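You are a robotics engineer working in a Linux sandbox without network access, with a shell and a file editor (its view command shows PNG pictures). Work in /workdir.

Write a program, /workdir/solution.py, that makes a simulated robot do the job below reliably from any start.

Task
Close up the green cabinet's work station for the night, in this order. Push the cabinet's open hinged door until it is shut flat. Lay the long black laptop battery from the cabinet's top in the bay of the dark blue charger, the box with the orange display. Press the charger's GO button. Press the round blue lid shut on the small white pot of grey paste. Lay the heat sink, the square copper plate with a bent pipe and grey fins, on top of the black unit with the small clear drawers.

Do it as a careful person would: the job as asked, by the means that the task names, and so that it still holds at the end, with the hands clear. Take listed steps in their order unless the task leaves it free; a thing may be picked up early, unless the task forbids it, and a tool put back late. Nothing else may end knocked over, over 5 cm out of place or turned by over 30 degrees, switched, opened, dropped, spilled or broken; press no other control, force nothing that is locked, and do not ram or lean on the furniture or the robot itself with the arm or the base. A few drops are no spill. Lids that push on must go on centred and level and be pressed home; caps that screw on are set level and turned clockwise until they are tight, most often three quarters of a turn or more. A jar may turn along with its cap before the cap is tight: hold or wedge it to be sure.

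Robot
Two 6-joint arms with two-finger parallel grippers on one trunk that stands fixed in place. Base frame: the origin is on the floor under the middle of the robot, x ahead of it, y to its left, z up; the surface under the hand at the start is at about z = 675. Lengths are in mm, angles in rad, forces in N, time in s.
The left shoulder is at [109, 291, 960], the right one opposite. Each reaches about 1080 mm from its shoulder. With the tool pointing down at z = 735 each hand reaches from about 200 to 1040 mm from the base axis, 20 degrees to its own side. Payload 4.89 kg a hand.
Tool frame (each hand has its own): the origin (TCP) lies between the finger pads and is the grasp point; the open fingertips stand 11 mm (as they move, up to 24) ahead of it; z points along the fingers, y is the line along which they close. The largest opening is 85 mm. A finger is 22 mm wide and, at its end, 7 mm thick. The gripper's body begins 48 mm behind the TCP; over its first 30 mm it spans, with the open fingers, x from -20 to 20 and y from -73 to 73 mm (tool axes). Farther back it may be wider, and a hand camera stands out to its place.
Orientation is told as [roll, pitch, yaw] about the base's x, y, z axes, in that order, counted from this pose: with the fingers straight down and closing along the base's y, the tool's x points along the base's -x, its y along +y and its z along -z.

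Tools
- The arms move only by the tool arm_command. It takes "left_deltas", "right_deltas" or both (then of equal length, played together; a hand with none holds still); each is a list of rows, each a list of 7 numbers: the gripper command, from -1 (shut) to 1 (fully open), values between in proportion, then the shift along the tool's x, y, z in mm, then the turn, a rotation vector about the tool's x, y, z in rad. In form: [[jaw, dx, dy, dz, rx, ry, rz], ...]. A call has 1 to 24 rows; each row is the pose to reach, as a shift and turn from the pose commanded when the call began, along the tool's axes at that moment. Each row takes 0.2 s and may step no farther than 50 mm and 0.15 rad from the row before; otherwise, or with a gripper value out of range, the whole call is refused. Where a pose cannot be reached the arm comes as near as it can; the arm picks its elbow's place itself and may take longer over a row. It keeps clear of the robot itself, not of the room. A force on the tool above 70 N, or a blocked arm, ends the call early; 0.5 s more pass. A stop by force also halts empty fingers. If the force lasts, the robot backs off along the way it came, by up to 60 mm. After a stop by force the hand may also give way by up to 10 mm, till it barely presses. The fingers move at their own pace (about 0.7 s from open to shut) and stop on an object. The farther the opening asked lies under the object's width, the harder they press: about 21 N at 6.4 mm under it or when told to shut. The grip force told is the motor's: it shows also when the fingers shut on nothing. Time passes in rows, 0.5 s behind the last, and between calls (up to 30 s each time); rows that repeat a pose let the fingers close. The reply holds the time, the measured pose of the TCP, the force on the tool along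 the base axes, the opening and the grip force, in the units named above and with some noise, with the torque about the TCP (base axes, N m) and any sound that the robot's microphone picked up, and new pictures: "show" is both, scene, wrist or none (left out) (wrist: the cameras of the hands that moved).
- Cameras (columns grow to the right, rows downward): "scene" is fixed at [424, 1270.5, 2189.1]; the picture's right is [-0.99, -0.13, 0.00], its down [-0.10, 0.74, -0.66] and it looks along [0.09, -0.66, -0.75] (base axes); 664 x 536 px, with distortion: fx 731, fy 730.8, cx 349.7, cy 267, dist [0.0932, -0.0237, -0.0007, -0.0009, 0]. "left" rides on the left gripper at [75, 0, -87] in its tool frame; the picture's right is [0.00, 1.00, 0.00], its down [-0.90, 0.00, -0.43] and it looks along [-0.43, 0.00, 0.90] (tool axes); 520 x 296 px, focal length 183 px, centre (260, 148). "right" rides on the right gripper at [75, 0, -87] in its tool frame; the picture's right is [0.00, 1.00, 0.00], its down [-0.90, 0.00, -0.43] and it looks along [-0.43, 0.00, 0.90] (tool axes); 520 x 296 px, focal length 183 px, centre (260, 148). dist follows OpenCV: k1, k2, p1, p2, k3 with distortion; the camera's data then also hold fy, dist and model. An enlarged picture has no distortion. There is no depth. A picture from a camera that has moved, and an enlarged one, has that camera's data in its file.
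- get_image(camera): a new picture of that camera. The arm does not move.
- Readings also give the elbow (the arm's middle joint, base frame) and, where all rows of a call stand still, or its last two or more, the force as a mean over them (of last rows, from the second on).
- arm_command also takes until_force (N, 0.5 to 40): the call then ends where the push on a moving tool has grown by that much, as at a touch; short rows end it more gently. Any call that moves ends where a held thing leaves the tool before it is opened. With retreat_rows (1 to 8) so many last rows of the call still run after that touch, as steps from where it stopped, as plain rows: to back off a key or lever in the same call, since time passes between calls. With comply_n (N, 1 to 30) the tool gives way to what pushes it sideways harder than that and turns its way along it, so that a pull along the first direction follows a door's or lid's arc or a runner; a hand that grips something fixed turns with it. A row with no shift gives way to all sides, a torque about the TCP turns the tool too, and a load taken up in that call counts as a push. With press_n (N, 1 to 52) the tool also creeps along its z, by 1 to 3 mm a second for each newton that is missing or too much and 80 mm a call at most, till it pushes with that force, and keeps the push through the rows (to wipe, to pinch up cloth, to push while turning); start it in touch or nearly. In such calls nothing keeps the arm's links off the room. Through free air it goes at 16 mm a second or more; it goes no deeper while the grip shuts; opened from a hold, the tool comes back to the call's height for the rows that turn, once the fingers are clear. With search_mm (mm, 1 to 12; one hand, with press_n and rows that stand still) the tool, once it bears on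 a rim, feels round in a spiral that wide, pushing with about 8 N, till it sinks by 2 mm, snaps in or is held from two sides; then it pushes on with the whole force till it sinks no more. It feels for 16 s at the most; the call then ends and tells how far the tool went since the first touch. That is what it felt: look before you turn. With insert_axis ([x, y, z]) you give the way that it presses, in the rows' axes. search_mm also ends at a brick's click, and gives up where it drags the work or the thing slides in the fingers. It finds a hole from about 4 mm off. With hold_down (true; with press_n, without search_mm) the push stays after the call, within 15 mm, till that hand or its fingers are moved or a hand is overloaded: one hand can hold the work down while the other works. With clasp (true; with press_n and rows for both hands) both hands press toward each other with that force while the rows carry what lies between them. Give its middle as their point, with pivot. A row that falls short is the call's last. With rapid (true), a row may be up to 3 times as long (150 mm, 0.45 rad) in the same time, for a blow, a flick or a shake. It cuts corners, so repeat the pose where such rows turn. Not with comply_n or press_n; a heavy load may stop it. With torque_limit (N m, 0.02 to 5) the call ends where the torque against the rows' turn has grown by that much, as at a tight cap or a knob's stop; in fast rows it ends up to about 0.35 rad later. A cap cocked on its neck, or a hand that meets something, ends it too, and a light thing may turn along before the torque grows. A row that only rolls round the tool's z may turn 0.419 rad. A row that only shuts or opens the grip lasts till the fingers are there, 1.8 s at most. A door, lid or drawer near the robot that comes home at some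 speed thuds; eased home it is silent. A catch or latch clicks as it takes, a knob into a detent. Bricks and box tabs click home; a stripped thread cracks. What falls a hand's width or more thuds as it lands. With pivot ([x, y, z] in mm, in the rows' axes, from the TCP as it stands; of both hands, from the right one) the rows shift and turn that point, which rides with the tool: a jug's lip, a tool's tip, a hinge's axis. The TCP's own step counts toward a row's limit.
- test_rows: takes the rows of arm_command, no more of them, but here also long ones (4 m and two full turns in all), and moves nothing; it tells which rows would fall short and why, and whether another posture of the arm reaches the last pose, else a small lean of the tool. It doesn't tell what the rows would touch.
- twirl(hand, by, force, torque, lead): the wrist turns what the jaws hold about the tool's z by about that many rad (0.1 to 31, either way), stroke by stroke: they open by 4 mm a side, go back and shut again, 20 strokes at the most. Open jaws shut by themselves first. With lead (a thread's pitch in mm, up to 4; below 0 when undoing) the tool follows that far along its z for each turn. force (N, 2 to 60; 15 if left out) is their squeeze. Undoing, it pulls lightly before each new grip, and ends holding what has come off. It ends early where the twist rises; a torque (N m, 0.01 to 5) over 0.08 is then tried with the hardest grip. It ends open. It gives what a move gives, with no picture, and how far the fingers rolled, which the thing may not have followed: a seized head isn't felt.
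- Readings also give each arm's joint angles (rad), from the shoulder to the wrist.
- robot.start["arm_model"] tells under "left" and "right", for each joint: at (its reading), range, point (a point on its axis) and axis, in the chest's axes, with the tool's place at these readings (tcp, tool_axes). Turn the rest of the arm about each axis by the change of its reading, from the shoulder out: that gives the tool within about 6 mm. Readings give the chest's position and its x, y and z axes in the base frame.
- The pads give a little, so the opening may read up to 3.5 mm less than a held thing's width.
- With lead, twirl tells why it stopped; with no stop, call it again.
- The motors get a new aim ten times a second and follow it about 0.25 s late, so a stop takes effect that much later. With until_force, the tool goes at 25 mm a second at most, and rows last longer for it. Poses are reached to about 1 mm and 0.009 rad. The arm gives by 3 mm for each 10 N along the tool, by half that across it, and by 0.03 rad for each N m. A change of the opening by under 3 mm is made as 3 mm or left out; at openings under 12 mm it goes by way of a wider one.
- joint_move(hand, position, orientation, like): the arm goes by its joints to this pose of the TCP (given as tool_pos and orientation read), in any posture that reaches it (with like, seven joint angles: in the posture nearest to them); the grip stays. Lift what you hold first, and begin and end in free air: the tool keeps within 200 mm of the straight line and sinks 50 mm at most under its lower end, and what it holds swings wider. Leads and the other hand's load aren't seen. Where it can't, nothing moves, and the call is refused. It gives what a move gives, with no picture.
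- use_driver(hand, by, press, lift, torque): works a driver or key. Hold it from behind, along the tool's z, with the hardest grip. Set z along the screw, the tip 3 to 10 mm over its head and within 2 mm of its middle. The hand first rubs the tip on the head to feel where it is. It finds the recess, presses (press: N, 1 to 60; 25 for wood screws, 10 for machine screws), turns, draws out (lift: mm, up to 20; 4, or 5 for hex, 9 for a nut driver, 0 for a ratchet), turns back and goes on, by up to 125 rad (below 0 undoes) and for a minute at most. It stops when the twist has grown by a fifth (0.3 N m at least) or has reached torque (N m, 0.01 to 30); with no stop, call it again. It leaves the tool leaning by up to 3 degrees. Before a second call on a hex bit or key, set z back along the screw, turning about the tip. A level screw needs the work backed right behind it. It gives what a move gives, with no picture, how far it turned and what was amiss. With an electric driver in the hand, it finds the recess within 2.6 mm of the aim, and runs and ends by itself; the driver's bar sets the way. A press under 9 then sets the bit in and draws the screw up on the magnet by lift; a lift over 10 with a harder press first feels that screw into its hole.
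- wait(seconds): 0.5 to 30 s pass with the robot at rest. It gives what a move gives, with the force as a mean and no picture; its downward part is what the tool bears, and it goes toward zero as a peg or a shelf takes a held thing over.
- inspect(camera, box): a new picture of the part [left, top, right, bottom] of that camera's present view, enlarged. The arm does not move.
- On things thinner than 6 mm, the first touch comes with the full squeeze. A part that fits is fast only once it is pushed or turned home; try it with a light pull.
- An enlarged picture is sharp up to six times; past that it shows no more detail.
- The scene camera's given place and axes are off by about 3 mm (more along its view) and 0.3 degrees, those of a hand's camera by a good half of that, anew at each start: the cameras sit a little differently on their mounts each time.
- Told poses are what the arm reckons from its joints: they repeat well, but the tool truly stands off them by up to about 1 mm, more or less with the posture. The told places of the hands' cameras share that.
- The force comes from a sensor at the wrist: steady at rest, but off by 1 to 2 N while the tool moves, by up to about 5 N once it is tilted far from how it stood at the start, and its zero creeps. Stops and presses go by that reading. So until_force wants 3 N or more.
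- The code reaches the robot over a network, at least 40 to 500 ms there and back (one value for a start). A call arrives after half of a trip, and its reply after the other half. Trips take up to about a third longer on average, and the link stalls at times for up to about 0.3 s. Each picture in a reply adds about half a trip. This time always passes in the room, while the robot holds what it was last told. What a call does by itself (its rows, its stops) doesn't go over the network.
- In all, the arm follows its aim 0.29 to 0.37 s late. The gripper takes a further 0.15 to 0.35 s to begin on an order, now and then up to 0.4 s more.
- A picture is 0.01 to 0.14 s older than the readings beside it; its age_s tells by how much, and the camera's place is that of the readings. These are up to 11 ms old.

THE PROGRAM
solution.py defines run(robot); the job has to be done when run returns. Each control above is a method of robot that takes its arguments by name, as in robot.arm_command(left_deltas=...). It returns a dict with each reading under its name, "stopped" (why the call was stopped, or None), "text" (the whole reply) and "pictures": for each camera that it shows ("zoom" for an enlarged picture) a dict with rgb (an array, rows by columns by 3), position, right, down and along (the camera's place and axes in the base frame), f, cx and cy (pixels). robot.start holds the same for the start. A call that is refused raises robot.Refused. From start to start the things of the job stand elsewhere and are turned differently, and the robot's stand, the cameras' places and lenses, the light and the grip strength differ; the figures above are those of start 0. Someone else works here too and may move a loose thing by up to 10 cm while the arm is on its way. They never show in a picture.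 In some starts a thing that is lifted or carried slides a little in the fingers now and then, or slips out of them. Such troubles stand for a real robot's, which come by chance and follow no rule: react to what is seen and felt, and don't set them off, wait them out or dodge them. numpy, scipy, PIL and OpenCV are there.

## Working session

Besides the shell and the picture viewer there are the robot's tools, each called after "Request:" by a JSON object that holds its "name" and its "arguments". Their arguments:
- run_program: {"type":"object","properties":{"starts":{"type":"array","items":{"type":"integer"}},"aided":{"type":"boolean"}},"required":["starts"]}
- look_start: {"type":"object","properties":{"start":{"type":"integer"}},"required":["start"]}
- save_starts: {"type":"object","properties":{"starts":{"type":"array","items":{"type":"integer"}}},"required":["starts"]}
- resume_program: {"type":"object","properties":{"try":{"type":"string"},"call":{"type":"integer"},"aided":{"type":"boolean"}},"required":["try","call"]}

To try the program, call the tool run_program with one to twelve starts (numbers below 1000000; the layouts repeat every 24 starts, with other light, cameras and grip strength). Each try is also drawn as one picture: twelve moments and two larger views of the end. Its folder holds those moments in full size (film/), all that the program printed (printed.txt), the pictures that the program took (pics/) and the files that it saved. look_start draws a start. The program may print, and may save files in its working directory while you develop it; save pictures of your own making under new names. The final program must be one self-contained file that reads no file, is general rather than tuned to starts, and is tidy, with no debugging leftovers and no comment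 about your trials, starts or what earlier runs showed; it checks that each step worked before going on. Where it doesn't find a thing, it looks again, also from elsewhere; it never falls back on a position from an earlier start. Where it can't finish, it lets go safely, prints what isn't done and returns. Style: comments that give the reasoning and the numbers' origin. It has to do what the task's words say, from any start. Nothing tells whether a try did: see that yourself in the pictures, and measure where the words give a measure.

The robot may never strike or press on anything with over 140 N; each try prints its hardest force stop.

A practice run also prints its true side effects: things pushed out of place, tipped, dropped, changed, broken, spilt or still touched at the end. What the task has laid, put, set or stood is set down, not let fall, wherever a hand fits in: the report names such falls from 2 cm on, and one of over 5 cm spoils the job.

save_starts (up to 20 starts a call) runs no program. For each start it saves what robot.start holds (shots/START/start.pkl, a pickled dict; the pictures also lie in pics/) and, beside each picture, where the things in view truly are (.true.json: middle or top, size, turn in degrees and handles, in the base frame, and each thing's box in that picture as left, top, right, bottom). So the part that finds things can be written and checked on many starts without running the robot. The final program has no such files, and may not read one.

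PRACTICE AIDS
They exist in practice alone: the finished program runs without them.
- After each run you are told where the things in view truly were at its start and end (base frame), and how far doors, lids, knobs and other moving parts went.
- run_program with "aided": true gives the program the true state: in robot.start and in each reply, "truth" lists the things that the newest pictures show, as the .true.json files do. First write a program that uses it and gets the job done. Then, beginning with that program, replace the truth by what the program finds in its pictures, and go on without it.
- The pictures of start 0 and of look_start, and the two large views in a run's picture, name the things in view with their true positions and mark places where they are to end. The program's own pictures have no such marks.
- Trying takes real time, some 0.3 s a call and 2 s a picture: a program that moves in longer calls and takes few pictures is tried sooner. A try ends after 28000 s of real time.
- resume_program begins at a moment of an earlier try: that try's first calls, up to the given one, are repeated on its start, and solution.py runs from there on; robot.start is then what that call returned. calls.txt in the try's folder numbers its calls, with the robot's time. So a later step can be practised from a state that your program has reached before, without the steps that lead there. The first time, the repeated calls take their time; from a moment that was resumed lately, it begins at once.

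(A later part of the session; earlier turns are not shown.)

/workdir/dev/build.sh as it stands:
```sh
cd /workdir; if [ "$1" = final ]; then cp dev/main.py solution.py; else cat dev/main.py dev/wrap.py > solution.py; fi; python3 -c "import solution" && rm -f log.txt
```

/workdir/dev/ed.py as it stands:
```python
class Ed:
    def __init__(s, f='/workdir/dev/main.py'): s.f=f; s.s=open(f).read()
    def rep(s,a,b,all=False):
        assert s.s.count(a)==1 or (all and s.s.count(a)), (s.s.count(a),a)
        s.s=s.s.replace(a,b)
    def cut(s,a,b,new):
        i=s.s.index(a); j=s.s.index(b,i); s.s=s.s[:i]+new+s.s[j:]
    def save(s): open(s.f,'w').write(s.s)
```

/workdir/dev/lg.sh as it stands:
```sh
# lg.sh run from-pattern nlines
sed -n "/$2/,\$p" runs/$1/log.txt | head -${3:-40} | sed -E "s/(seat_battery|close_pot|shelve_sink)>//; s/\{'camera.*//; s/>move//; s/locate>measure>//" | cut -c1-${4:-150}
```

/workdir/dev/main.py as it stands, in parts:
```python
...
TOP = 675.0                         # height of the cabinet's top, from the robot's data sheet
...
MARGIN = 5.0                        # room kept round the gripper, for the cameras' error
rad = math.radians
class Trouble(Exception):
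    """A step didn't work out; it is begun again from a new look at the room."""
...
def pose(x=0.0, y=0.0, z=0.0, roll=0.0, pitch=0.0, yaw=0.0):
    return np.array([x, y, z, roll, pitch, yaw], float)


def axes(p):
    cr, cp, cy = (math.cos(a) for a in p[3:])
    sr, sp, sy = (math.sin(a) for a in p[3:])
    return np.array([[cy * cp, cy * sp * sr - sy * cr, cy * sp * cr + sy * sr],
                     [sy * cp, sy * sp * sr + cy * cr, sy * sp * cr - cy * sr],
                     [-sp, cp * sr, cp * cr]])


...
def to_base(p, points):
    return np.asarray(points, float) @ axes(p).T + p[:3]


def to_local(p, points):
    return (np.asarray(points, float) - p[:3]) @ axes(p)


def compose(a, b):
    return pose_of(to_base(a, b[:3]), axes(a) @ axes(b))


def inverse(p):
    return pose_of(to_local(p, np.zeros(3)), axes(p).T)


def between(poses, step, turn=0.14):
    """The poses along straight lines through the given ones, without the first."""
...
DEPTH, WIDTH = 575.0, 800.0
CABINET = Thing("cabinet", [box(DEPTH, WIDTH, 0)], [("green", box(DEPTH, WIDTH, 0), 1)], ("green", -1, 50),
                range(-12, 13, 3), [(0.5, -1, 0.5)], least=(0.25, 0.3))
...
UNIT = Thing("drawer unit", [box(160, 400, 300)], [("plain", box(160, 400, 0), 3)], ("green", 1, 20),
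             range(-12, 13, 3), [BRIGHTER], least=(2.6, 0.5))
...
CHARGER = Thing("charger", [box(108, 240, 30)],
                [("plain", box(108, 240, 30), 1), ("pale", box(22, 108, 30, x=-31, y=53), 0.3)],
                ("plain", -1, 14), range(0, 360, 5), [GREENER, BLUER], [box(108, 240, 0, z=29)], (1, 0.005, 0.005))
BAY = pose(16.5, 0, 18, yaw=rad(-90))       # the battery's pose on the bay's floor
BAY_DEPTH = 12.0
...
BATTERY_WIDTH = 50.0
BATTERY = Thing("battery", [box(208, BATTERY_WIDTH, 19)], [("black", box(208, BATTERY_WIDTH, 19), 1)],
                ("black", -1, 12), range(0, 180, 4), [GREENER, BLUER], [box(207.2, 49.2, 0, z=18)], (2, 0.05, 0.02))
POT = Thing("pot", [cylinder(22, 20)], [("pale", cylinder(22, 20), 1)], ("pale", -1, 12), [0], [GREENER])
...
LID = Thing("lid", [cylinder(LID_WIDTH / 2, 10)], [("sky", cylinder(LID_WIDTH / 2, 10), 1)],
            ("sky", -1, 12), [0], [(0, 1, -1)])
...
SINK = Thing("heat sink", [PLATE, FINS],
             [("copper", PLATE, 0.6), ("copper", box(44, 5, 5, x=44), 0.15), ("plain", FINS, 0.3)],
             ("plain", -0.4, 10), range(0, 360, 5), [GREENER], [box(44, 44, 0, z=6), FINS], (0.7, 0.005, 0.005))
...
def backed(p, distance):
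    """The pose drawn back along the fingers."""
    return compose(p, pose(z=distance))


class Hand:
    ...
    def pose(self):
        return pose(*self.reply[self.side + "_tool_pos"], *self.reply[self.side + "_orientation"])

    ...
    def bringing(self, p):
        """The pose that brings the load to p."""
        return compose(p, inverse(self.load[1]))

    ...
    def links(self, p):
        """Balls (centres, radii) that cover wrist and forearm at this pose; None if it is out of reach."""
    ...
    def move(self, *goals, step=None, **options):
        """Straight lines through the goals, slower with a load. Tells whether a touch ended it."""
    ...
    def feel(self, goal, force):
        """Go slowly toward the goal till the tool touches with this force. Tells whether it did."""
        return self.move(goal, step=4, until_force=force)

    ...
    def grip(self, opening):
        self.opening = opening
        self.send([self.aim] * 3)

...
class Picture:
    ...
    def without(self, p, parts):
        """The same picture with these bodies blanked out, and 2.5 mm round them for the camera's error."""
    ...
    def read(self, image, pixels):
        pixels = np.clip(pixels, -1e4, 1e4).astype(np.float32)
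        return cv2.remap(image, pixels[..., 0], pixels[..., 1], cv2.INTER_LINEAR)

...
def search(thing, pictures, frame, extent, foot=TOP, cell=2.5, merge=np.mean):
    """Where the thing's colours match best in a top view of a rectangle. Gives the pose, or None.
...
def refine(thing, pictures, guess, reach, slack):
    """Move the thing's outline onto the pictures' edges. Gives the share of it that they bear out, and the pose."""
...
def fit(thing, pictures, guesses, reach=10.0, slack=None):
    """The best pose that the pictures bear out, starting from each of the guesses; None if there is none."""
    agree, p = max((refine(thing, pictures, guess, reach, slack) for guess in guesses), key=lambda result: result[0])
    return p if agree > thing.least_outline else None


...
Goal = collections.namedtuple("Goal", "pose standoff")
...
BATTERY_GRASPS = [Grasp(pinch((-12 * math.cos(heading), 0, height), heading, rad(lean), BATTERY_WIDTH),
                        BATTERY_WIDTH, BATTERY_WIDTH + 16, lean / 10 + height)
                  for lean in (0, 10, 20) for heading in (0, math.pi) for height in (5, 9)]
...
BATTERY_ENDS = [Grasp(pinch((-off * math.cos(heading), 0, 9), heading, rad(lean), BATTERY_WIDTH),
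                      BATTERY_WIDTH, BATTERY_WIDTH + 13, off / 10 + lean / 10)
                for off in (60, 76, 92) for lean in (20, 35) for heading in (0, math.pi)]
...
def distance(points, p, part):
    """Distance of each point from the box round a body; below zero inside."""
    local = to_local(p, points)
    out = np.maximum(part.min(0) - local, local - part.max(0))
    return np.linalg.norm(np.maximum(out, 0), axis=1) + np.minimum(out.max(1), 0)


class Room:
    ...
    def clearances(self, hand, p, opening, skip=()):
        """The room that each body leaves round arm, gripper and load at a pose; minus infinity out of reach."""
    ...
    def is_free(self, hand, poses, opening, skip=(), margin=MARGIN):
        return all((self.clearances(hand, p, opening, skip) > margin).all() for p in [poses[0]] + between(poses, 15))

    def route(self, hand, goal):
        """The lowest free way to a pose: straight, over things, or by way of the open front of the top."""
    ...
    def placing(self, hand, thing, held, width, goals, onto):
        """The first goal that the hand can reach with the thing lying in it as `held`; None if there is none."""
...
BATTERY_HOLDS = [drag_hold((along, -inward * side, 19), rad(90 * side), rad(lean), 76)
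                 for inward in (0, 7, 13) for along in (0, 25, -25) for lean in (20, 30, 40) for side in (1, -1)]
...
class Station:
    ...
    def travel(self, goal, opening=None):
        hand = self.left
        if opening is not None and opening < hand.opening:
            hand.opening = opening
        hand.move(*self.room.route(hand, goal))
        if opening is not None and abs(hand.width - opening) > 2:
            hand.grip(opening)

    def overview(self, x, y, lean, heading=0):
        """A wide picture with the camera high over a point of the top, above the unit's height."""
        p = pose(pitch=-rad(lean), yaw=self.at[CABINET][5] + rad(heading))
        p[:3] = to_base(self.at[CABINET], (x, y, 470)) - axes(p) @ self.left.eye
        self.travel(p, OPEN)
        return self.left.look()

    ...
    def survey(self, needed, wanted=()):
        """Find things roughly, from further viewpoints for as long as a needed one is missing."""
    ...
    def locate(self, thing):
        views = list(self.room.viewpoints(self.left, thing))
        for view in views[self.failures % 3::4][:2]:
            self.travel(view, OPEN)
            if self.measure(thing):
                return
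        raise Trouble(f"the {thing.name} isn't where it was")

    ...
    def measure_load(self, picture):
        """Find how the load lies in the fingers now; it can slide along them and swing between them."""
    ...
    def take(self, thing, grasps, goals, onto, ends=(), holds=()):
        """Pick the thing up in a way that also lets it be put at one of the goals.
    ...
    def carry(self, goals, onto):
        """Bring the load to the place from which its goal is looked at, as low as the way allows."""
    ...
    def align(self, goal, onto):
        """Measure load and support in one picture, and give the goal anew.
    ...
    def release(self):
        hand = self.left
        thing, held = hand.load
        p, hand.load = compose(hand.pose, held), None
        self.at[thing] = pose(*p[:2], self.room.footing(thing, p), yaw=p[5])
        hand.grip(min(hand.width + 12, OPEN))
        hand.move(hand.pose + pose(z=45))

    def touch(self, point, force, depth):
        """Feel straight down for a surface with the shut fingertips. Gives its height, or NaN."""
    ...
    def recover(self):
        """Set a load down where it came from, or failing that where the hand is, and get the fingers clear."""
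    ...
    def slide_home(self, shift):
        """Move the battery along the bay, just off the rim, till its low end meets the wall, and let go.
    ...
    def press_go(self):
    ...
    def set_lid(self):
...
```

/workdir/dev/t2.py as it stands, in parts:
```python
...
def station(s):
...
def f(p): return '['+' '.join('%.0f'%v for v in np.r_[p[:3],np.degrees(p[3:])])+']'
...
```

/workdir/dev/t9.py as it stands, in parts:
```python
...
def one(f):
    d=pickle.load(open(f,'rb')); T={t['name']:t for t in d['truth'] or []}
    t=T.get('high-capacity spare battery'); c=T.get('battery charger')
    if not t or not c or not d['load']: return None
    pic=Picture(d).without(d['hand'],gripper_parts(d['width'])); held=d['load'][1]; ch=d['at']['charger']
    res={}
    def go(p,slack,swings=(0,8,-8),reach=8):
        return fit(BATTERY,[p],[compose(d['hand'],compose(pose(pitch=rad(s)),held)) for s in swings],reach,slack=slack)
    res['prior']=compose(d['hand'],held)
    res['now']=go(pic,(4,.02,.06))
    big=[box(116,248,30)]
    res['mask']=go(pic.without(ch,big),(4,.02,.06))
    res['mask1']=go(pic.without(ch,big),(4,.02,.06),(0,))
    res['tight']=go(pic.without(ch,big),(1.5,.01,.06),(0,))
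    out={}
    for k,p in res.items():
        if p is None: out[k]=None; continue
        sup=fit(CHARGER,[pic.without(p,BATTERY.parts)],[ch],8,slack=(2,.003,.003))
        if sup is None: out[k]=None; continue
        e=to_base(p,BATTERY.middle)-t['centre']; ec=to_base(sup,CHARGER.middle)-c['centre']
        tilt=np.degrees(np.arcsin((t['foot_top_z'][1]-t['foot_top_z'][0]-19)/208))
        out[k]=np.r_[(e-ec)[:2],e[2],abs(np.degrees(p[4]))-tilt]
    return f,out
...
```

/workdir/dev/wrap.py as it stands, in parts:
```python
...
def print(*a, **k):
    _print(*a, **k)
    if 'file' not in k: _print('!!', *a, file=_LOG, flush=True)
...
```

```bash
cd /workdir && for r in 012_start0 013_start3 015_start37 016_start32 016_start34; do echo "== $r"; grep -v "search\|wait" runs/$r/log.txt | grep -B3 -A7 "slipped" | grep -E "slipped|left the tool|left th|fit|close_on>grip|lift" | sed -E "s/(seat_battery|close_pot|shelve_sink)>//; s/\{'camera.*//; s/>move//; s/locate>measure>//" | cut -c1-175; done
```

```text
== 012_start0
47 76.3 carry>travel 7 [664.4 197.8 747.1 -0.1 -20.3 -89.9] F [0.0, 0.2, 0.1] w 24.8 2.0 stopped in row 7 (left hand): the held thing left the tool; the commanded pose is now 
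!! lay the battery in the charger: the battery slipped out of the fingers
      fit charger [639.3 149.6 674.8 -0.0 -0.0 0.1] err [ 1.3 -0.4 -0.2] yaw -90.0 tilt 0
== 013_start3
46 88.0 recover>travel 24 [676.5 169.3 742.2 0.1 -10.1 -48.0] F [-0.5, -0.7, -3.5] w 51.2 24.0 stopped in row 19 (left hand): the held thing left the tool; the commanded pose 
!! the battery slipped out of the fingers
== 015_start37
77 136.7 set_lid>take>close_on>grip 3 [701.5 419.7 697.2 0.0 -0.1 0.0] F [-0.2, 0.1, 0.0] w 48.8 36.8 
78 138.5 set_lid>take>lift 4 [702.3 420.0 724.9 0.0 -0.1 0.0] F [-0.3, 0.0, -0.4] w 28.1 2.3 stopped in row 4 (left hand): the held thing left the tool; the commanded pose is 
!! press the lid on the pot: the lid slipped out of the fingers
      fit lid [697.1 419.4 675.6 -0.0 -0.0 0.3] err [ 1.1 -0.6  0.6] yaw -85.0 tilt 0
== 016_start32
228 358.3 lower_battery>take>close_on>grip 3 [769.1 79.4 701.2 0.0 -0.1 -85.9] F [-0.5, -0.4, -0.7] w 50.0 44.3 
229 359.9 lower_battery>take>lift 5 [768.8 79.4 728.8 0.1 -0.2 -85.9] F [0.6, 0.1, -0.8] w 22.3 1.6 stopped in row 5 (left hand): the held thing left the tool; the commanded p
!! lay the battery in the charger: the battery slipped out of the fingers
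      fit charger [630.8 47.6 675.9 -0.1 0.0 2.2] err [-2.2 -1.4  0.9] yaw -88.0 tilt 0
281 445.5 lower_battery>take>close_on>grip 3 [769.6 80.8 702.3 0.1 -10.2 -86.2] F [0.6, 0.5, 2.3] w 50.0 44.7 
282 447.4 lower_battery>take>lift 5 [769.2 80.8 729.5 0.2 -10.2 -86.2] F [0.1, -0.5, -1.5] w 39.2 1.6 stopped in row 5 (left hand): the held thing left the tool; the commanded
!! lay the battery in the charger: the battery slipped out of the fingers
== 016_start34
144 256.9 take>close_on>grip 3 [922.6 283.5 700.1 0.1 -24.8 -68.3] F [-0.4, -0.5, 1.6] w 43.9 35.5 
145 258.9 take>lift 4 [923.0 284.1 727.5 0.0 -24.4 -68.3] F [-1.6, -0.3, -0.5] w 43.9 35.7 
146 260.8 carry>travel 24 [863.3 283.7 783.9 -0.1 -24.6 -68.1] F [-1.2, 0.0, 0.3] w 7.2 1.4 stopped in row 6 (left hand): the held thing left the tool; the commanded pose is n
!! lay the heat sink on the unit: the heat sink slipped out of the fingers
      fit heat sink [879.1 276.6 674.5 -0.0 0.0 292.8] err [ 1.4  0.9 -0. ] yaw -67.0 tilt 0
```

```bash
cd /workdir && cp dev/main.py dev/main_v3.py && python - <<'E'
import sys; sys.path.insert(0,'dev')
from ed import Ed
e=Ed()
e.rep('''    """The best pose that the pictures bear out, starting from each of the guesses; None if there is none."""
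    agree, p = max((refine(thing, pictures, guess, reach, slack) for guess in guesses), key=lambda result: result[0])
    return p if agree > thing.least_outline else None
''','''    """The pose that the pictures bear out, or None. A later guess has to lead to a clearly better one than the first."""
    results = [refine(thing, pictures, guess, reach, slack) for guess in guesses]
    agree, p = max(results, key=lambda result: result[0] + 0.1 * (result is results[0]))
    return p if agree > thing.least_outline else None
''')
e.cut('''            a, b = (p + pose(-np.clip(p[0] - front''','''        raise Trouble("no free way''','''            a, b = (p - pose(np.clip(p[0] - front, 0, drawn)) for p in (start, goal))
            up, down = (p + pose(z=max(TOP + height - p[2], 0)) for p in (a, b))
            over = [p + pose(z=max(up[2], down[2]) - p[2]) for p in (a, b)]
            for way in ([up, down], [up, *over], [a, *over, b]):
                if self.is_free(hand, [start, *way, goal], opening, margin=margin):
                    return [*way, goal]
''')
e.rep('''        picture = picture.without(self.measure_load(picture), thing.parts)
        support = fit(onto, [picture], [self.at[onto]], 8, slack=(2, 0.003, 0.003))
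''','''        # Each is blanked out while the other is measured, or their edges would be mixed up.
        load = self.measure_load(picture.without(self.at[onto], onto.parts))
        support = fit(onto, [picture.without(load, thing.parts)], [self.at[onto]], 8, slack=(2, 0.003, 0.003))
''')
e.cut('''    def slide_home(self, shift):''','''    def settle_battery''','''    def slide(self, shift):
        """Move the battery along the bay, just off what it rests on, till its low end meets the wall."""
        hand = self.left
        hand.move(hand.pose + pose(z=1))
        hand.feel(hand.aim + pose(*shift), 3)

    def leave_in_bay(self):
        """Let the battery go, and nudge it to both sides so that an edge which is left on the rim drops in."""
        hand = self.left
        hand.load = None
        hand.grip(BATTERY_WIDTH + 8)
        middle = hand.aim + pose(z=0.5)
        for side in (7, -7, 0):
            hand.move(compose(middle, pose(y=side)), step=3)
        hand.move(middle + pose(z=45))
        self.at[BATTERY] = compose(self.at[CHARGER], BAY) + pose(z=BAY_DEPTH)

    def lower_battery(self):
        """The bay is only 4 mm longer and wider than the battery, so the end in view goes in first, 12 mm short."""
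        hand = self.left
        # From 60 mm toward the camera's side, the ends of battery and charger are seen apart.
        goals = [Goal(BAY, (-60, 0, BAY_DEPTH + 14))]
        self.take(BATTERY, BATTERY_GRASPS, goals, CHARGER, BATTERY_ENDS, BATTERY_HOLDS)
        bay = self.align(self.carry(goals, CHARGER), CHARGER)
        near = -math.copysign(1, math.cos(hand.load[1][5]))
        end = pose(near * BATTERY.corners[:, 0].max())
        for aside in (0, 3, -3, 6, -6):
            # Dipped by 8 degrees, the end gets to the bay's floor before the fingertips meet the rim.
            aim = compose(bay, end + pose(-12 * near, aside, -2, pitch=rad(8) * near))
            dipped = hand.bringing(compose(aim, inverse(end)))
            above = dipped + pose(z=BAY_DEPTH + 11)
            hand.move(above)
            hand.feel(dipped, 4)
            if to_base(hand.pose, to_base(hand.load[1], end[:3]))[2] < bay[2] + BAY_DEPTH / 2:
                self.slide(axes(bay)[:, 0] * near * 21)
                low = to_base(hand.pose, to_base(hand.load[1], end[:3]))
                hand.feel(hand.bringing(compose(pose(*low, yaw=bay[5]), inverse(end))), 4)
                return self.leave_in_bay()
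            hand.move(above)
        raise Trouble("the battery doesn't go into the bay")

''')
e.rep('''        self.slide_home(axes(bay)[:, 0] * low_end * (abs(off) + 5 * (np.ptp(heights) > 4)))
''','''        self.slide(axes(bay)[:, 0] * low_end * (abs(off) + 5 * (np.ptp(heights) > 4)))
        self.leave_in_bay()
''')
e.rep('''    def shelve_sink(self):
        hand, unit = self.left, self.at[UNIT]
        self.survey([SINK])
''','''    def sink_is_shelved(self):
        """Look at the unit's top from the front, at the end where the heat sink goes."""
        unit = self.at[UNIT]
        x, y, _ = to_local(self.at[CABINET], to_base(unit, (-170, 110, 0)))
        return search(SINK, [self.overview(x, y, 30)], unit, UNIT.corners[0, :2] * 2, TOP + UNIT.height) is not None

    def shelve_sink(self):
        hand, unit = self.left, self.at[UNIT]
        if self.failures and self.sink_is_shelved():
            return
        self.survey([SINK])
''')
e.cut('''        goal = self.carry(goals, UNIT)
''','''    def withdraw''','''        self.carry(goals, UNIT)
        if not hand.feel(hand.pose - pose(z=35), 4):
            raise Trouble("the unit's top wasn't under the heat sink")
        self.release()
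        if not self.sink_is_shelved():
            raise Trouble("the heat sink doesn't lie on the unit")

''')
e.rep("        hand, unit = self.left, self.at[UNIT]\n        if self.failures and self.sink","        hand = self.left\n        if self.failures and self.sink")
e.rep("for station.failures in range(8):","for station.failures in range(12):")
e.save()
E
sed -i "s/big=\[box(116,248,30)\]/big=CHARGER.parts/" dev/t9.py; python dev/t9.py
cat > dev/t10.py <<'E'
import sys; sys.path.insert(0,'/workdir/dev')
from t2 import *
st,T,dy=station(39); d=pickle.load(open('/workdir/runs/016_start39/p194.pkl','rb'))
TH={t.name:t for t in (CABINET,UNIT,CHARGER,BATTERY,POT,LID,SINK)}
st.at.clear(); st.at.update({TH[k]:v for k,v in d['at'].items()})
h=st.left; g=pose(924.3,375.9,700.3,0,rad(-25.2),rad(-56.7)); held=compose(inverse(g),st.at.pop(SINK))
h.load=(SINK,held); h.aim=g+pose(z=28); h.opening=0; h.reply=dict(h.reply,left_width=44)
for y in (140,200):
    goal=pose(876,y,1025,0,rad(-25),0); t=time.time()
    print([f(p) for p in st.room.route(h,goal)],time.time()-t)
E
python dev/t10.py
```

```text
prior 40 / 41 mean [-0.5  0.5  0.2 -1.1] rms [1.8 2.3 3.  1.8] max [4.1 8.4 9.  8.2]
now 40 / 41 mean [ 0.5  0.5  1.5 -0.4] rms [1.8 2.1 3.4 1.6] max [ 3.6  7.3 10.9  7.7]
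mask 34 / 41 mean [-0.5  0.4  0.1 -0.4] rms [1.4 1.9 2.6 1.9] max [3.1 7.4 9.1 8. ]
mask1 34 / 41 mean [-0.5  0.4  0.1 -0.4] rms [1.4 1.9 2.6 1.9] max [3.1 7.4 9.1 8. ]
tight 34 / 41 mean [-0.5  0.4  0.2 -0.1] rms [1.4 1.9 3.1 2.1] max [3.  7.4 9.  7.9]Traceback (most recent call last):
  File "/workdir/dev/t10.py", line 10, in <module>
    print([f(p) for p in st.room.route(h,goal)],time.time()-t)
                         ~~~~~~~~~~~~~^^^^^^^^
  File "/workdir/dev/main.py", line 640, in route
    raise Trouble("no free way for the arm")
main.Trouble: no free way for the arm
```

```bash
cd /workdir && cat >> dev/t10.py <<'E'
E
python - <<'E'
import sys; sys.path.insert(0,'/workdir/dev')
src=open('/workdir/dev/t10.py').read().split('for y in')[0]; exec(src)
np.set_printoptions(precision=1,suppress=True,linewidth=150)
print({t.name:f(p) for t,p in st.at.items()})
print('start',st.room.clearances(h,h.aim,44))
goals=[]
for turn, end in itertools.product(range(0, 360, 15), (25, 60)):
    corners = to_base(pose(yaw=rad(turn)), SINK.corners); low, high = corners.min(0), corners.max(0)
    there = pose(-(low[0] + high[0]) / 2, UNIT.corners[:, 1].max() - end - high[1], UNIT.height, yaw=rad(turn))
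    goals.append((high[0] - low[0] - end / 3, Goal(there, (0, 0, 25))))
goals = [goal for _, goal in sorted(goals, key=lambda g: g[0])]
l,h.load=h.load,None
goal,so=st.room.placing(h,SINK,held,44,goals,UNIT); h.load=l
print(f(so),st.room.clearances(h,so,44))
for p in between([h.aim,h.aim-pose(60),h.aim+pose(-60,0,300),so],40): print(f(p),st.room.clearances(h,p,44))
print([f(p) for p in st.room.route(h,so)])
E
```

```text
{'cabinet': '[768 146 675 -0 0 -0]', 'drawer unit': '[926 -45 675 -0 -0 -0]', 'charger': '[641 146 675 0 0 -0]', 'pot': '[807 347 676 0 -0 -0]', 'battery': '[658 146 693 0 -0 -90]', 'lid': '[807 346 695 0 0 -0]'}
start [ 41.8   8.5   9.9 156.8 211.2 199.   59.1 215.5  51.3]
[892 -19 1026 -0 -25 16] [338.5  84.8  76.2  25.   52.2 345.5 400.6 347.8 391.9]
[894 376 728 0 -25 -57] [ 41.7  38.5  11.4 156.7 208.3 176.   36.3 193.1  31.8]
[864 376 728 0 -25 -57] [ 41.6  68.5  36.9 156.7 204.7 153.8  12.9 171.2   4.8]
[864 376 766 0 -25 -57] [ 79.1  68.6  35.6 156.6 204.6 166.6  45.9 182.1  36.7]
[864 376 803 0 -25 -57] [116.6  68.6  35.6 156.6 204.6 184.2  82.7 198.9  73.6]
[864 376 841 0 -25 -57] [154.1  68.7  35.7 156.6 204.6 203.2 119.9 215.8 110.9]
[864 376 878 0 -25 -57] [191.6  68.8  35.8 156.5 204.5 226.9 157.2 237.1 148.3]
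[864 376 916 0 -25 -57] [229.1  68.9  35.9 156.5 204.5 253.9 194.7 262.1 185.7]
[864 376 953 0 -25 -57] [266.6  69.   36.  156.5 204.5 282.6 232.1 289.5 223.2]
[864 376 991 0 -25 -57] [304.1  69.1  42.  156.5 204.7 313.1 269.5 318.6 260.7]
[864 376 1028 0 -25 -57] [341.6  69.2  69.2 158.9 210.  345.1 307.  349.3 298.1]
[867 336 1028 -0 -25 -49] [341.3  62.9  65.8 131.5 172.8 337.8 306.8 340.2 297.9]
[870 297 1028 -0 -25 -42] [341.   58.7  63.8 105.  137.8 333.7 308.2 335.  299.1]
[873 257 1027 -0 -25 -35] [340.7  56.8  62.7  72.6 106.4 334.3 311.9 334.1 302.6]
[875 218 1027 -0 -25 -28] [340.4  56.9  62.5  40.   75.8 336.  319.1 336.  309.7]
[878 178 1027 -0 -25 -21] [340.1  59.2  63.2  26.5  54.4 337.9 331.  338.1 321.7]
[881 139 1027 -0 -25 -13] [339.7  63.5  64.8  26.1  48.9 340.1 347.3 340.4 338.2]
[883 99 1026 -0 -25 -6] [339.4  69.7  67.7  25.8  50.5 342.5 364.  343.  354.8]
[886 60 1026 -0 -25 1] [339.1  77.2  71.7  25.6  52.5 344.7 373.4 345.4 364.3]
[889 20 1026 -0 -25 8] [338.8  80.2  73.4  25.3  52.3 344.6 385.6 345.3 376.6]
[892 -19 1026 -0 -25 16] [338.5  84.8  76.2  25.   52.2 345.5 400.6 347.8 391.9]Traceback (most recent call last):
  File "<stdin>", line 16, in <module>
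  File "/workdir/dev/main.py", line 640, in route
    raise Trouble("no free way for the arm")
main.Trouble: no free way for the arm
```

```bash
cd /workdir && python - <<'E'
import sys; sys.path.insert(0,'dev')
from ed import Ed
e=Ed()
e.cut('''        # Where the hand begins or ends close''','''            a, b = (p - pose(np.clip''','''        # Where the hand begins or ends close to something, the way must only get no closer to that.
        ends = np.minimum(*(self.clearances(hand, p, opening) for p in (start, goal))) - 0.5
        front = to_base(self.at[CABINET], (-110, 0, 0))[0]
        detours = sorted(itertools.product((0, 30, 60, 130, 300), (0, 70, 110, 200, 345, 400)),
                         key=lambda detour: detour[0] / 4 + detour[1])
        for margin, (drawn, height) in itertools.product((12, MARGIN), detours):
''')
e.rep("opening, margin=margin):\n                    return [*way, goal]","opening, margin=np.minimum(ends, margin)):\n                    return [*way, goal]")
e.save()
E
cat > dev/dry.py <<'E'
# kinematic dry run of the planners, with things moved at random: finds dead ends
import sys; sys.path.insert(0,'/workdir/dev')
from t2 import *
from multiprocessing import Pool
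def trial(job):
    s,seed=job; rng=np.random.default_rng(seed*100+s)
    st,T,dy=station(s); h=st.left; room=st.room; log=[]
    for th in (CABINET,UNIT): st.at[th]=st.at[th]+pose(*rng.normal(0,2,2))
    moved=None
    if seed:
        th=[BATTERY,SINK,LID,POT,CHARGER][seed%5]
        for _ in range(100):
            a=rng.uniform(0,6.28); p=st.at[th]+pose(*rng.uniform(30,100)*np.array([np.cos(a),np.sin(a)]),yaw=rng.normal(0,.05))
            o=to_local(st.at[CABINET],to_base(p,th.corners))[:,:2]
            others=[distance(to_base(p,th.points),q,part).min() for t,q in st.at.items() if t not in (th,CABINET) for part in t.parts]
            if (np.abs(o)<(DEPTH/2-5,WIDTH/2-5)).all() and min(others)>3: st.at[th]=p; moved=th.name+f(p); break
    for th in (BATTERY,SINK,LID,POT,CHARGER): st.at[th][2]=TOP; st.at[th][:2]+=rng.normal(0,1,2)
    h.reply=dict(h.reply)
    def send(poses,**o):
        p=poses[-1]; h.aim=p
        for q in poses:
            if h.links(q) is None: log.append('REACH'+f(q)); break
        h.reply.update(left_tool_pos=p[:3],left_orientation=p[3:],left_width=max(h.opening,h.spread if h.load else 0),text='heard click')
        return None
    h.send=send; h.look=lambda *a:None
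    st.survey=lambda *a:st.overview(-195,180,0); st.measure=lambda *a:True; st.clutter=lambda *a:0
    st.measure_load=lambda p:None; st.align=lambda g,o:compose(st.at[o],g.pose)
    co=st.close_on
    def close_on(th,g):
        gr=h.grip; h.grip=lambda o:(gr(o),h.reply.update(left_width=g.width)); co(th,g); h.grip=gr; log.append('%s%.0f/%.0f'%(th.name[0],g.width,-np.degrees(g.pose[4])))
    st.close_on=close_on
    def drag(th,hold,way):
        st.travel(backed(compose(way[0],hold.pose)+pose(z=7),70),hold.opening); h.move(backed(compose(way[-1],hold.pose)+pose(z=10),60)); st.at[th]=way[-1]; log.append('drag')
    st.drag=drag
    fe=h.feel
    def feel(goal,force):
        fe(goal,force); return sys._getframe(1).f_code.co_name=='shelve_sink'
    h.feel=feel
    def battery():
        st.survey(); st.locate(CHARGER); st.locate(BATTERY); st.lower_battery(); st.locate(CHARGER); bay=compose(st.at[CHARGER],BAY); st.at[BATTERY]=bay
        for x in (80,-80): st.touch(np.array([*to_base(bay,(x,0,0))[:2],712]),5,5); h.move(h.pose+pose(z=35))
        st.press_go()
    def lid():
        st.survey(); st.locate(LID); st.survey(); st.locate(POT); st.set_lid(); st.touch((*st.at[LID][:2],698),4,5); h.move(h.pose+pose(z=40))
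    def shelved():
        x,y,_=to_local(st.at[CABINET],to_base(st.at[UNIT],(-170,110,0))); st.overview(x,y,30); return True
    st.sink_is_shelved=shelved
    t=time.time()
    for name,step in (('battery',battery),('lid',lid),('sink',st.shelve_sink),('withdraw',st.withdraw)):
        try: step()
        except Trouble as e:
            import traceback; log.append('FAIL %s: %s (%s) at %s'%(name,e,'>'.join(x.name for x in traceback.extract_tb(e.__traceback__)[1:]),f(h.aim))); st.recover(); h.move(pose(640,300,1060))
    return job,moved,log,time.time()-t
if __name__=='__main__':
    a,b=map(int,sys.argv[1:3]); n=0
    for job,moved,log,t in Pool().imap(trial,[(s,k) for k in range(a,b) for s in range(24)]):
        n+=1
        if len(sys.argv)>3 or any(x[0] in 'FR' for x in log): print(job,moved,*log,'%.0fs'%t,flush=True)
    print(n)
E
nproc; time python dev/dry.py 0 1 v | cut -c1-250
```

```text
2
(0, 0) None b50/20 b50/10 l49/0 h28/25 3s
(1, 0) None b50/20 b50/10 l49/0 h44/25 3s
(2, 0) None b50/20 b50/10 l49/0 h28/25 3s
(3, 0) None b50/20 b50/10 l49/0 h28/25 3s
(4, 0) None b50/20 b50/10 l49/0 h44/25 3s
(5, 0) None b50/20 b50/10 l49/0 h28/25 3s
(6, 0) None b50/20 b50/10 l49/0 h28/25 3s
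(7, 0) None b50/20 b50/10 l49/0 h28/25 3s
(8, 0) None b50/20 b50/10 l49/0 h44/25 2s
(9, 0) None b50/20 b50/10 l49/0 h28/15 3s
(10, 0) None b50/35 b50/10 l49/0 h44/25 3s
(11, 0) None b50/20 b50/10 l49/0 h28/25 3s
(12, 0) None drag b50/35 b50/20 l49/0 h28/25 3s
(13, 0) None b50/35 b50/10 l49/0 h28/25 3s
(14, 0) None b50/20 b50/10 l49/0 h28/25 3s
(15, 0) None b50/20 b50/10 l49/0 h44/25 3s
(16, 0) None b50/20 b50/10 l49/0 h28/25 3s
(17, 0) None b50/20 b50/10 l49/0 h28/25 3s
(18, 0) None b50/0 l49/0 h28/35 2s
(19, 0) None b50/35 b50/10 l49/0 h28/25 3s
(20, 0) None b50/20 l49/0 h28/35 3s
(21, 0) None b50/20 b50/10 l49/0 h28/25 3s
(22, 0) None b50/35 b50/10 l49/0 h28/25 3s
(23, 0) None b50/20 b50/10 l49/0 h28/35 3s
24
real	0m37.029s
user	1m11.367s
sys	0m0.133s
```

```bash
cd /workdir && sh dev/build.sh && (nohup python dev/dry.py 1 11 > /tmp/dry1.txt 2>&1 &) ; sleep 1; echo ok
```

```text
ok
```

Request:
{"name": "run_program", "arguments": {"starts": [32,39,34,42,43,44], "aided": true}}

```text
start 32: the program ran to its end; ended at 194 s after 119 calls; force stops 0; side effects: none; picture: runs/018_start32/film.png
truly, at the start (base frame, mm): green cabinet left door middle [436.0, 243.0, 341.0], turned to 15.0 degrees (shut 0.0, open 100.0); high-capacity spare battery middle [803.0, 39.0, 688.0], turned -85.0 degrees; battery charger bay top [655.0, 50.0, 693.0], turned -90.0 degrees; charge button middle [606.0, -30.0, 707.0], slid to -0.0 (shut 0.0, open 2.0); thermal paste pot middle [751.0, 219.0, 685.0], turned -177.0 degrees; copper heat sink middle [954.0, 262.0, 680.0], turned -15.0 degrees; small parts cabinet top top [920.0, -140.0, 975.0], turned -90.0 degrees
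truly, at the end (base frame, mm): green cabinet left door middle [485.0, 238.0, 341.0], turned to -0.0 degrees (shut 0.0, open 100.0); high-capacity spare battery middle [653.0, 52.0, 703.0], turned -90.0 degrees; battery charger bay top [655.0, 53.0, 693.0], turned -90.0 degrees; charge button middle [606.0, -27.0, 707.0], slid to -0.0 (shut 0.0, open 2.0); thermal paste pot middle [752.0, 219.0, 685.0], turned -177.0 degrees; copper heat sink middle [911.0, -24.0, 980.0], turned 1.0 degrees; small parts cabinet top top [920.0, -140.0, 975.0], turned -90.0 degrees; top left small parts cabinet drawer middle [915.0, 5.0, 923.0], slid to 0.0 (shut 0.0, open 125.0); paste pot lid middle [752.0, 219.0, 693.0], turned -90.0 degrees; plastic paste spreader middle [583.0, 264.0, 678.0], turned -10.0 degrees; battery charger middle [638.0, 53.0, 690.0], turned -90.0 degrees; second left small parts cabinet drawer middle [915.0, 5.0, 850.0], slid to 0.0 (shut 0.0, open 125.0); top second small parts cabinet drawer middle [915.0, -92.0, 923.0], slid to 0.0 (shut 0.0, open 125.0); battery charger plug middle [1044.0, 150.0, 860.0], turned -90.0 degrees; third left small parts cabinet drawer middle [915.0, 5.0, 777.0], slid to 0.0 (shut 0.0, open 125.0)
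truly, parts that move: green cabinet left door turns from 0 (shut) to 100 (open) degrees: 15 at the start, -0 to 15 on the way, -0 at the end; charge button slides from 0 (shut) to 2 (open) mm: -0 at the start, -0 to 1.5 on the way, -0 at the end; top left small parts cabinet drawer slides from 0 (shut) to 125 (open) mm: 0 at the start, 0 to 0 on the way, 0 at the end; second left small parts cabinet drawer slides from 0 (shut) to 125 (open) mm: 0 at the start, 0 to 0 on the way, 0 at the end; green cabinet right door turns from 0 (shut) to 100 (open) degrees: 0 at the start, 0 to 0 on the way, 0 at the end; top second small parts cabinet drawer slides from 0 (shut) to 125 (open) mm: 0 at the start, 0 to 0 on the way, 0 at the end; third left small parts cabinet drawer slides from 0 (shut) to 125 (open) mm: 0 at the start, 0 to 0 on the way, 0 at the end; second second small parts cabinet drawer slides from 0 (shut) to 125 (open) mm: 0 at the start, 0 to 0 on the way, 0 at the end
All done.

start 39: the program ran to its end; ended at 244 s after 118 calls; force stops 0; side effects: none; picture: runs/018_start39/film.png
truly, at the start (base frame, mm): green cabinet left door middle [436.0, 343.0, 341.0], turned to 15.0 degrees (shut 0.0, open 100.0); high-capacity spare battery middle [763.0, 96.0, 687.0], turned 90.0 degrees; battery charger bay top [655.0, 150.0, 693.0], turned -90.0 degrees; charge button middle [606.0, 70.0, 707.0], slid to -0.0 (shut 0.0, open 2.0); thermal paste pot middle [805.0, 348.0, 685.0], turned 111.0 degrees; copper heat sink middle [971.0, 364.0, 680.0], turned -56.0 degrees; small parts cabinet top top [920.0, -40.0, 975.0], turned -90.0 degrees
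truly, at the end (base frame, mm): green cabinet left door middle [485.0, 338.0, 341.0], turned to -0.0 degrees (shut 0.0, open 100.0); high-capacity spare battery middle [658.0, 148.0, 703.0], turned -90.0 degrees; battery charger bay top [656.0, 147.0, 693.0], turned -90.0 degrees; charge button middle [607.0, 67.0, 707.0], slid to -0.0 (shut 0.0, open 2.0); thermal paste pot middle [808.0, 347.0, 685.0], turned 112.0 degrees; copper heat sink middle [917.0, 24.0, 980.0], turned 15.0 degrees; top left small parts cabinet drawer middle [915.0, 105.0, 923.0], slid to 0.0 (shut 0.0, open 125.0); plastic paste spreader middle [583.0, 364.0, 678.0], turned -10.0 degrees; paste pot lid middle [808.0, 347.0, 693.0], turned -90.0 degrees; second left small parts cabinet drawer middle [915.0, 105.0, 850.0], slid to 0.0 (shut 0.0, open 125.0); battery charger middle [639.0, 147.0, 690.0], turned -90.0 degrees; top second small parts cabinet drawer middle [915.0, 8.0, 923.0], slid to 0.0 (shut 0.0, open 125.0); wireless card middle [881.0, 105.0, 761.0], turned -90.0 degrees; battery charger plug middle [1044.0, 250.0, 860.0], turned -90.0 degrees; third left small parts cabinet drawer middle [915.0, 105.0, 777.0], slid to 0.0 (shut 0.0, open 125.0); battery charger cord middle [910.0, 244.0, 703.0]
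truly, parts that move: green cabinet left door turns from 0 (shut) to 100 (open) degrees: 15 at the start, -0 to 15 on the way, -0 at the end; charge button slides from 0 (shut) to 2 (open) mm: -0 at the start, -0 to 1.4 on the way, -0 at the end; top left small parts cabinet drawer slides from 0 (shut) to 125 (open) mm: 0 at the start, 0 to 0 on the way, 0 at the end; second left small parts cabinet drawer slides from 0 (shut) to 125 (open) mm: 0 at the start, 0 to 0 on the way, 0 at the end; green cabinet right door turns from 0 (shut) to 100 (open) degrees: 0 at the start, 0 to 0 on the way, 0 at the end; top second small parts cabinet drawer slides from 0 (shut) to 125 (open) mm: 0 at the start, 0 to 0 on the way, 0 at the end; third left small parts cabinet drawer slides from 0 (shut) to 125 (open) mm: 0 at the start, 0 to 0 on the way, 0 at the end; second second small parts cabinet drawer slides from 0 (shut) to 125 (open) mm: 0 at the start, 0 to 0 on the way, 0 at the end
All done.

start 34: the program ran to its end; ended at 260 s after 147 calls; force stops 0; side effects: none; picture: runs/018_start34/film.png
truly, at the start (base frame, mm): green cabinet left door middle [436.0, 243.0, 341.0], turned to 15.0 degrees (shut 0.0, open 100.0); high-capacity spare battery middle [880.0, 98.0, 684.0], turned 6.0 degrees; battery charger bay top [655.0, 50.0, 693.0], turned -90.0 degrees; charge button middle [606.0, -30.0, 707.0], slid to -0.0 (shut 0.0, open 2.0); thermal paste pot middle [520.0, 186.0, 685.0], turned 60.0 degrees; copper heat sink middle [968.0, 261.0, 680.0], turned -68.0 degrees; small parts cabinet top top [920.0, -140.0, 975.0], turned -90.0 degrees
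truly, at the end (base frame, mm): green cabinet left door middle [485.0, 238.0, 341.0], turned to -0.0 degrees (shut 0.0, open 100.0); high-capacity spare battery middle [652.0, 48.0, 703.0], turned -90.0 degrees; battery charger bay top [653.0, 50.0, 693.0], turned -90.0 degrees; charge button middle [605.0, -30.0, 707.0], slid to -0.0 (shut 0.0, open 2.0); thermal paste pot middle [520.0, 186.0, 685.0], turned 60.0 degrees; copper heat sink middle [914.0, -21.0, 980.0], turned 1.0 degrees; small parts cabinet top top [920.0, -140.0, 975.0], turned -90.0 degrees; top left small parts cabinet drawer middle [915.0, 5.0, 923.0], slid to 0.0 (shut 0.0, open 125.0); paste pot lid middle [520.0, 186.0, 693.0], turned -60.0 degrees; plastic paste spreader middle [583.0, 264.0, 678.0], turned -10.0 degrees; second left small parts cabinet drawer middle [915.0, 5.0, 850.0], slid to 0.0 (shut 0.0, open 125.0); battery charger middle [636.0, 50.0, 690.0], turned -90.0 degrees; top second small parts cabinet drawer middle [915.0, -92.0, 923.0], slid to 0.0 (shut 0.0, open 125.0); battery charger plug middle [1044.0, 150.0, 860.0], turned -90.0 degrees; third left small parts cabinet drawer middle [915.0, 5.0, 777.0], slid to 0.0 (shut 0.0, open 125.0)
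truly, parts that move: green cabinet left door turns from 0 (shut) to 100 (open) degrees: 15 at the start, -0 to 15 on the way, -0 at the end; charge button slides from 0 (shut) to 2 (open) mm: -0 at the start, -0 to 1.3 on the way, -0 at the end; top left small parts cabinet drawer slides from 0 (shut) to 125 (open) mm: 0 at the start, 0 to 0 on the way, 0 at the end; second left small parts cabinet drawer slides from 0 (shut) to 125 (open) mm: 0 at the start, 0 to 0 on the way, 0 at the end; green cabinet right door turns from 0 (shut) to 100 (open) degrees: 0 at the start, 0 to 0 on the way, 0 at the end; top second small parts cabinet drawer slides from 0 (shut) to 125 (open) mm: 0 at the start, 0 to 0 on the way, 0 at the end; third left small parts cabinet drawer slides from 0 (shut) to 125 (open) mm: 0 at the start, 0 to 0 on the way, 0 at the end; second second small parts cabinet drawer slides from 0 (shut) to 125 (open) mm: 0 at the start, 0 to 0 on the way, 0 at the end
All done.

start 42: the program ran to its end; ended at 224 s after 128 calls; force stops 0; side effects: none; picture: runs/018_start42/film.png
truly, at the start (base frame, mm): green cabinet left door middle [436.0, 243.0, 341.0], turned to 15.0 degrees (shut 0.0, open 100.0); high-capacity spare battery middle [763.0, 52.0, 689.0], turned -72.0 degrees; battery charger bay top [655.0, 50.0, 693.0], turned -90.0 degrees; charge button middle [606.0, -30.0, 707.0], slid to -0.0 (shut 0.0, open 2.0); thermal paste pot middle [521.0, 159.0, 685.0], turned -93.0 degrees; copper heat sink middle [921.0, 269.0, 680.0], turned -49.0 degrees; small parts cabinet top top [920.0, -140.0, 975.0], turned -90.0 degrees
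truly, at the end (base frame, mm): green cabinet left door middle [485.0, 238.0, 341.0], turned to -0.0 degrees (shut 0.0, open 100.0); high-capacity spare battery middle [654.0, 54.0, 703.0], turned -90.0 degrees; battery charger bay top [656.0, 54.0, 694.0], turned -90.0 degrees; charge button middle [608.0, -26.0, 708.0], slid to -0.0 (shut 0.0, open 2.0); thermal paste pot middle [521.0, 159.0, 685.0], turned -93.0 degrees; copper heat sink middle [929.0, -83.0, 980.0], turned -135.0 degrees; top left small parts cabinet drawer middle [915.0, 5.0, 923.0], slid to 0.0 (shut 0.0, open 125.0); plastic paste spreader middle [583.0, 264.0, 678.0], turned -10.0 degrees; paste pot lid middle [521.0, 159.0, 693.0], turned -34.0 degrees; battery charger middle [639.0, 54.0, 691.0], turned -90.0 degrees; second left small parts cabinet drawer middle [915.0, 5.0, 850.0], slid to 0.0 (shut 0.0, open 125.0); top second small parts cabinet drawer middle [915.0, -92.0, 923.0], slid to 0.0 (shut 0.0, open 125.0); battery charger plug middle [1044.0, 150.0, 860.0], turned -90.0 degrees; third left small parts cabinet drawer middle [915.0, 5.0, 777.0], slid to 0.0 (shut 0.0, open 125.0)
truly, parts that move: green cabinet left door turns from 0 (shut) to 100 (open) degrees: 15 at the start, -0 to 15 on the way, -0 at the end; charge button slides from 0 (shut) to 2 (open) mm: -0 at the start, -0 to 1.5 on the way, -0 at the end; top left small parts cabinet drawer slides from 0 (shut) to 125 (open) mm: 0 at the start, 0 to 0 on the way, 0 at the end; second left small parts cabinet drawer slides from 0 (shut) to 125 (open) mm: 0 at the start, 0 to 0 on the way, 0 at the end; green cabinet right door turns from 0 (shut) to 100 (open) degrees: 0 at the start, 0 to 0 on the way, 0 at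 the end; top second small parts cabinet drawer slides from 0 (shut) to 125 (open) mm: 0 at the start, 0 to 0 on the way, 0 at the end; third left small parts cabinet drawer slides from 0 (shut) to 125 (open) mm: 0 at the start, 0 to 0 on the way, 0 at the end; second second small parts cabinet drawer slides from 0 (shut) to 125 (open) mm: 0 at the start, 0 to 0 on the way, 0 at the end
All done.

start 43: the program ran to its end; ended at 199 s after 121 calls; force stops 0; side effects: none; picture: runs/018_start43/film.png
truly, at the start (base frame, mm): green cabinet left door middle [436.0, 293.0, 341.0], turned to 15.0 degrees (shut 0.0, open 100.0); high-capacity spare battery middle [797.0, 83.0, 684.0], turned -114.0 degrees; battery charger bay top [654.0, 100.0, 693.0], turned -90.0 degrees; charge button middle [606.0, 20.0, 707.0], slid to -0.0 (shut 0.0, open 2.0); thermal paste pot middle [508.0, 221.0, 685.0], turned -44.0 degrees; copper heat sink middle [823.0, 326.0, 680.0], turned -19.0 degrees; small parts cabinet top top [920.0, -90.0, 975.0], turned -90.0 degrees
truly, at the end (base frame, mm): green cabinet left door middle [485.0, 288.0, 341.0], turned to -0.0 degrees (shut 0.0, open 100.0); high-capacity spare battery middle [653.0, 102.0, 703.0], turned -89.0 degrees; battery charger bay top [654.0, 103.0, 693.0], turned -90.0 degrees; charge button middle [606.0, 23.0, 707.0], slid to -0.0 (shut 0.0, open 2.0); thermal paste pot middle [509.0, 221.0, 685.0], turned -44.0 degrees; copper heat sink middle [931.0, 7.0, 980.0], turned -135.0 degrees; top left small parts cabinet drawer middle [915.0, 55.0, 923.0], slid to 0.0 (shut 0.0, open 125.0); plastic paste spreader middle [583.0, 314.0, 678.0], turned -10.0 degrees; paste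 pot lid middle [509.0, 221.0, 693.0], turned -120.0 degrees; second left small parts cabinet drawer middle [915.0, 55.0, 850.0], slid to 0.0 (shut 0.0, open 125.0); battery charger middle [637.0, 103.0, 690.0], turned -90.0 degrees; wireless card middle [881.0, 55.0, 761.0], turned -90.0 degrees; top second small parts cabinet drawer middle [915.0, -42.0, 923.0], slid to 0.0 (shut 0.0, open 125.0); battery charger plug middle [1044.0, 200.0, 860.0], turned -90.0 degrees; third left small parts cabinet drawer middle [915.0, 55.0, 777.0], slid to 0.0 (shut 0.0, open 125.0)
truly, parts that move: green cabinet left door turns from 0 (shut) to 100 (open) degrees: 15 at the start, -0 to 15 on the way, -0 at the end; charge button slides from 0 (shut) to 2 (open) mm: -0 at the start, -0 to 1.4 on the way, -0 at the end; top left small parts cabinet drawer slides from 0 (shut) to 125 (open) mm: 0 at the start, 0 to 0 on the way, 0 at the end; second left small parts cabinet drawer slides from 0 (shut) to 125 (open) mm: 0 at the start, 0 to 0 on the way, 0 at the end; top second small parts cabinet drawer slides from 0 (shut) to 125 (open) mm: 0 at the start, 0 to 0 on the way, 0 at the end; green cabinet right door turns from 0 (shut) to 100 (open) degrees: 0 at the start, 0 to 0 on the way, 0 at the end; third left small parts cabinet drawer slides from 0 (shut) to 125 (open) mm: 0 at the start, 0 to 0 on the way, 0 at the end; second second small parts cabinet drawer slides from 0 (shut) to 125 (open) mm: 0 at the start, 0 to 0 on the way, 0 at the end
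All done.

start 44: the program ran to its end; ended at 188 s after 106 calls; force stops 0; side effects: none; picture: runs/018_start44/film.png
truly, at the start (base frame, mm): green cabinet left door middle [436.0, 293.0, 341.0], turned to 15.0 degrees (shut 0.0, open 100.0); high-capacity spare battery middle [751.0, 33.0, 687.0], turned 83.0 degrees; battery charger bay top [655.0, 100.0, 693.0], turned -90.0 degrees; charge button middle [606.0, 20.0, 707.0], slid to -0.0 (shut 0.0, open 2.0); thermal paste pot middle [690.0, 257.0, 685.0], turned -87.0 degrees; copper heat sink middle [948.0, 326.0, 680.0], turned -54.0 degrees; small parts cabinet top top [920.0, -90.0, 975.0], turned -90.0 degrees
truly, at the end (base frame, mm): green cabinet left door middle [485.0, 288.0, 341.0], turned to -0.0 degrees (shut 0.0, open 100.0); high-capacity spare battery middle [653.0, 104.0, 703.0], turned -90.0 degrees; battery charger bay top [655.0, 105.0, 693.0], turned -90.0 degrees; charge button middle [606.0, 25.0, 707.0], slid to -0.0 (shut 0.0, open 2.0); thermal paste pot middle [690.0, 257.0, 685.0], turned -87.0 degrees; copper heat sink middle [934.0, -26.0, 980.0], turned -134.0 degrees; small parts cabinet top top [920.0, -90.0, 975.0], turned -90.0 degrees; paste pot lid middle [690.0, 257.0, 693.0], turned -30.0 degrees; top left small parts cabinet drawer middle [915.0, 55.0, 923.0], slid to 0.0 (shut 0.0, open 125.0); plastic paste spreader middle [583.0, 314.0, 678.0], turned -10.0 degrees; second left small parts cabinet drawer middle [915.0, 55.0, 850.0], slid to 0.0 (shut 0.0, open 125.0); battery charger middle [638.0, 105.0, 690.0], turned -90.0 degrees; top second small parts cabinet drawer middle [915.0, -42.0, 923.0], slid to 0.0 (shut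 0.0, open 125.0); battery charger plug middle [1044.0, 200.0, 860.0], turned -90.0 degrees; third left small parts cabinet drawer middle [915.0, 55.0, 777.0], slid to 0.0 (shut 0.0, open 125.0); battery charger cord middle [910.0, 197.0, 703.0]
truly, parts that move: green cabinet left door turns from 0 (shut) to 100 (open) degrees: 15 at the start, -0 to 15 on the way, -0 at the end; charge button slides from 0 (shut) to 2 (open) mm: -0 at the start, -0 to 1.5 on the way, -0 at the end; top left small parts cabinet drawer slides from 0 (shut) to 125 (open) mm: 0 at the start, 0 to 0 on the way, 0 at the end; second left small parts cabinet drawer slides from 0 (shut) to 125 (open) mm: 0 at the start, 0 to 0 on the way, 0 at the end; top second small parts cabinet drawer slides from 0 (shut) to 125 (open) mm: 0 at the start, 0 to 0 on the way, 0 at the end; green cabinet right door turns from 0 (shut) to 100 (open) degrees: 0 at the start, 0 to 0 on the way, 0 at the end; third left small parts cabinet drawer slides from 0 (shut) to 125 (open) mm: 0 at the start, 0 to 0 on the way, 0 at the end; second second small parts cabinet drawer slides from 0 (shut) to 125 (open) mm: 0 at the start, 0 to 0 on the way, 0 at the end
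All done.
```

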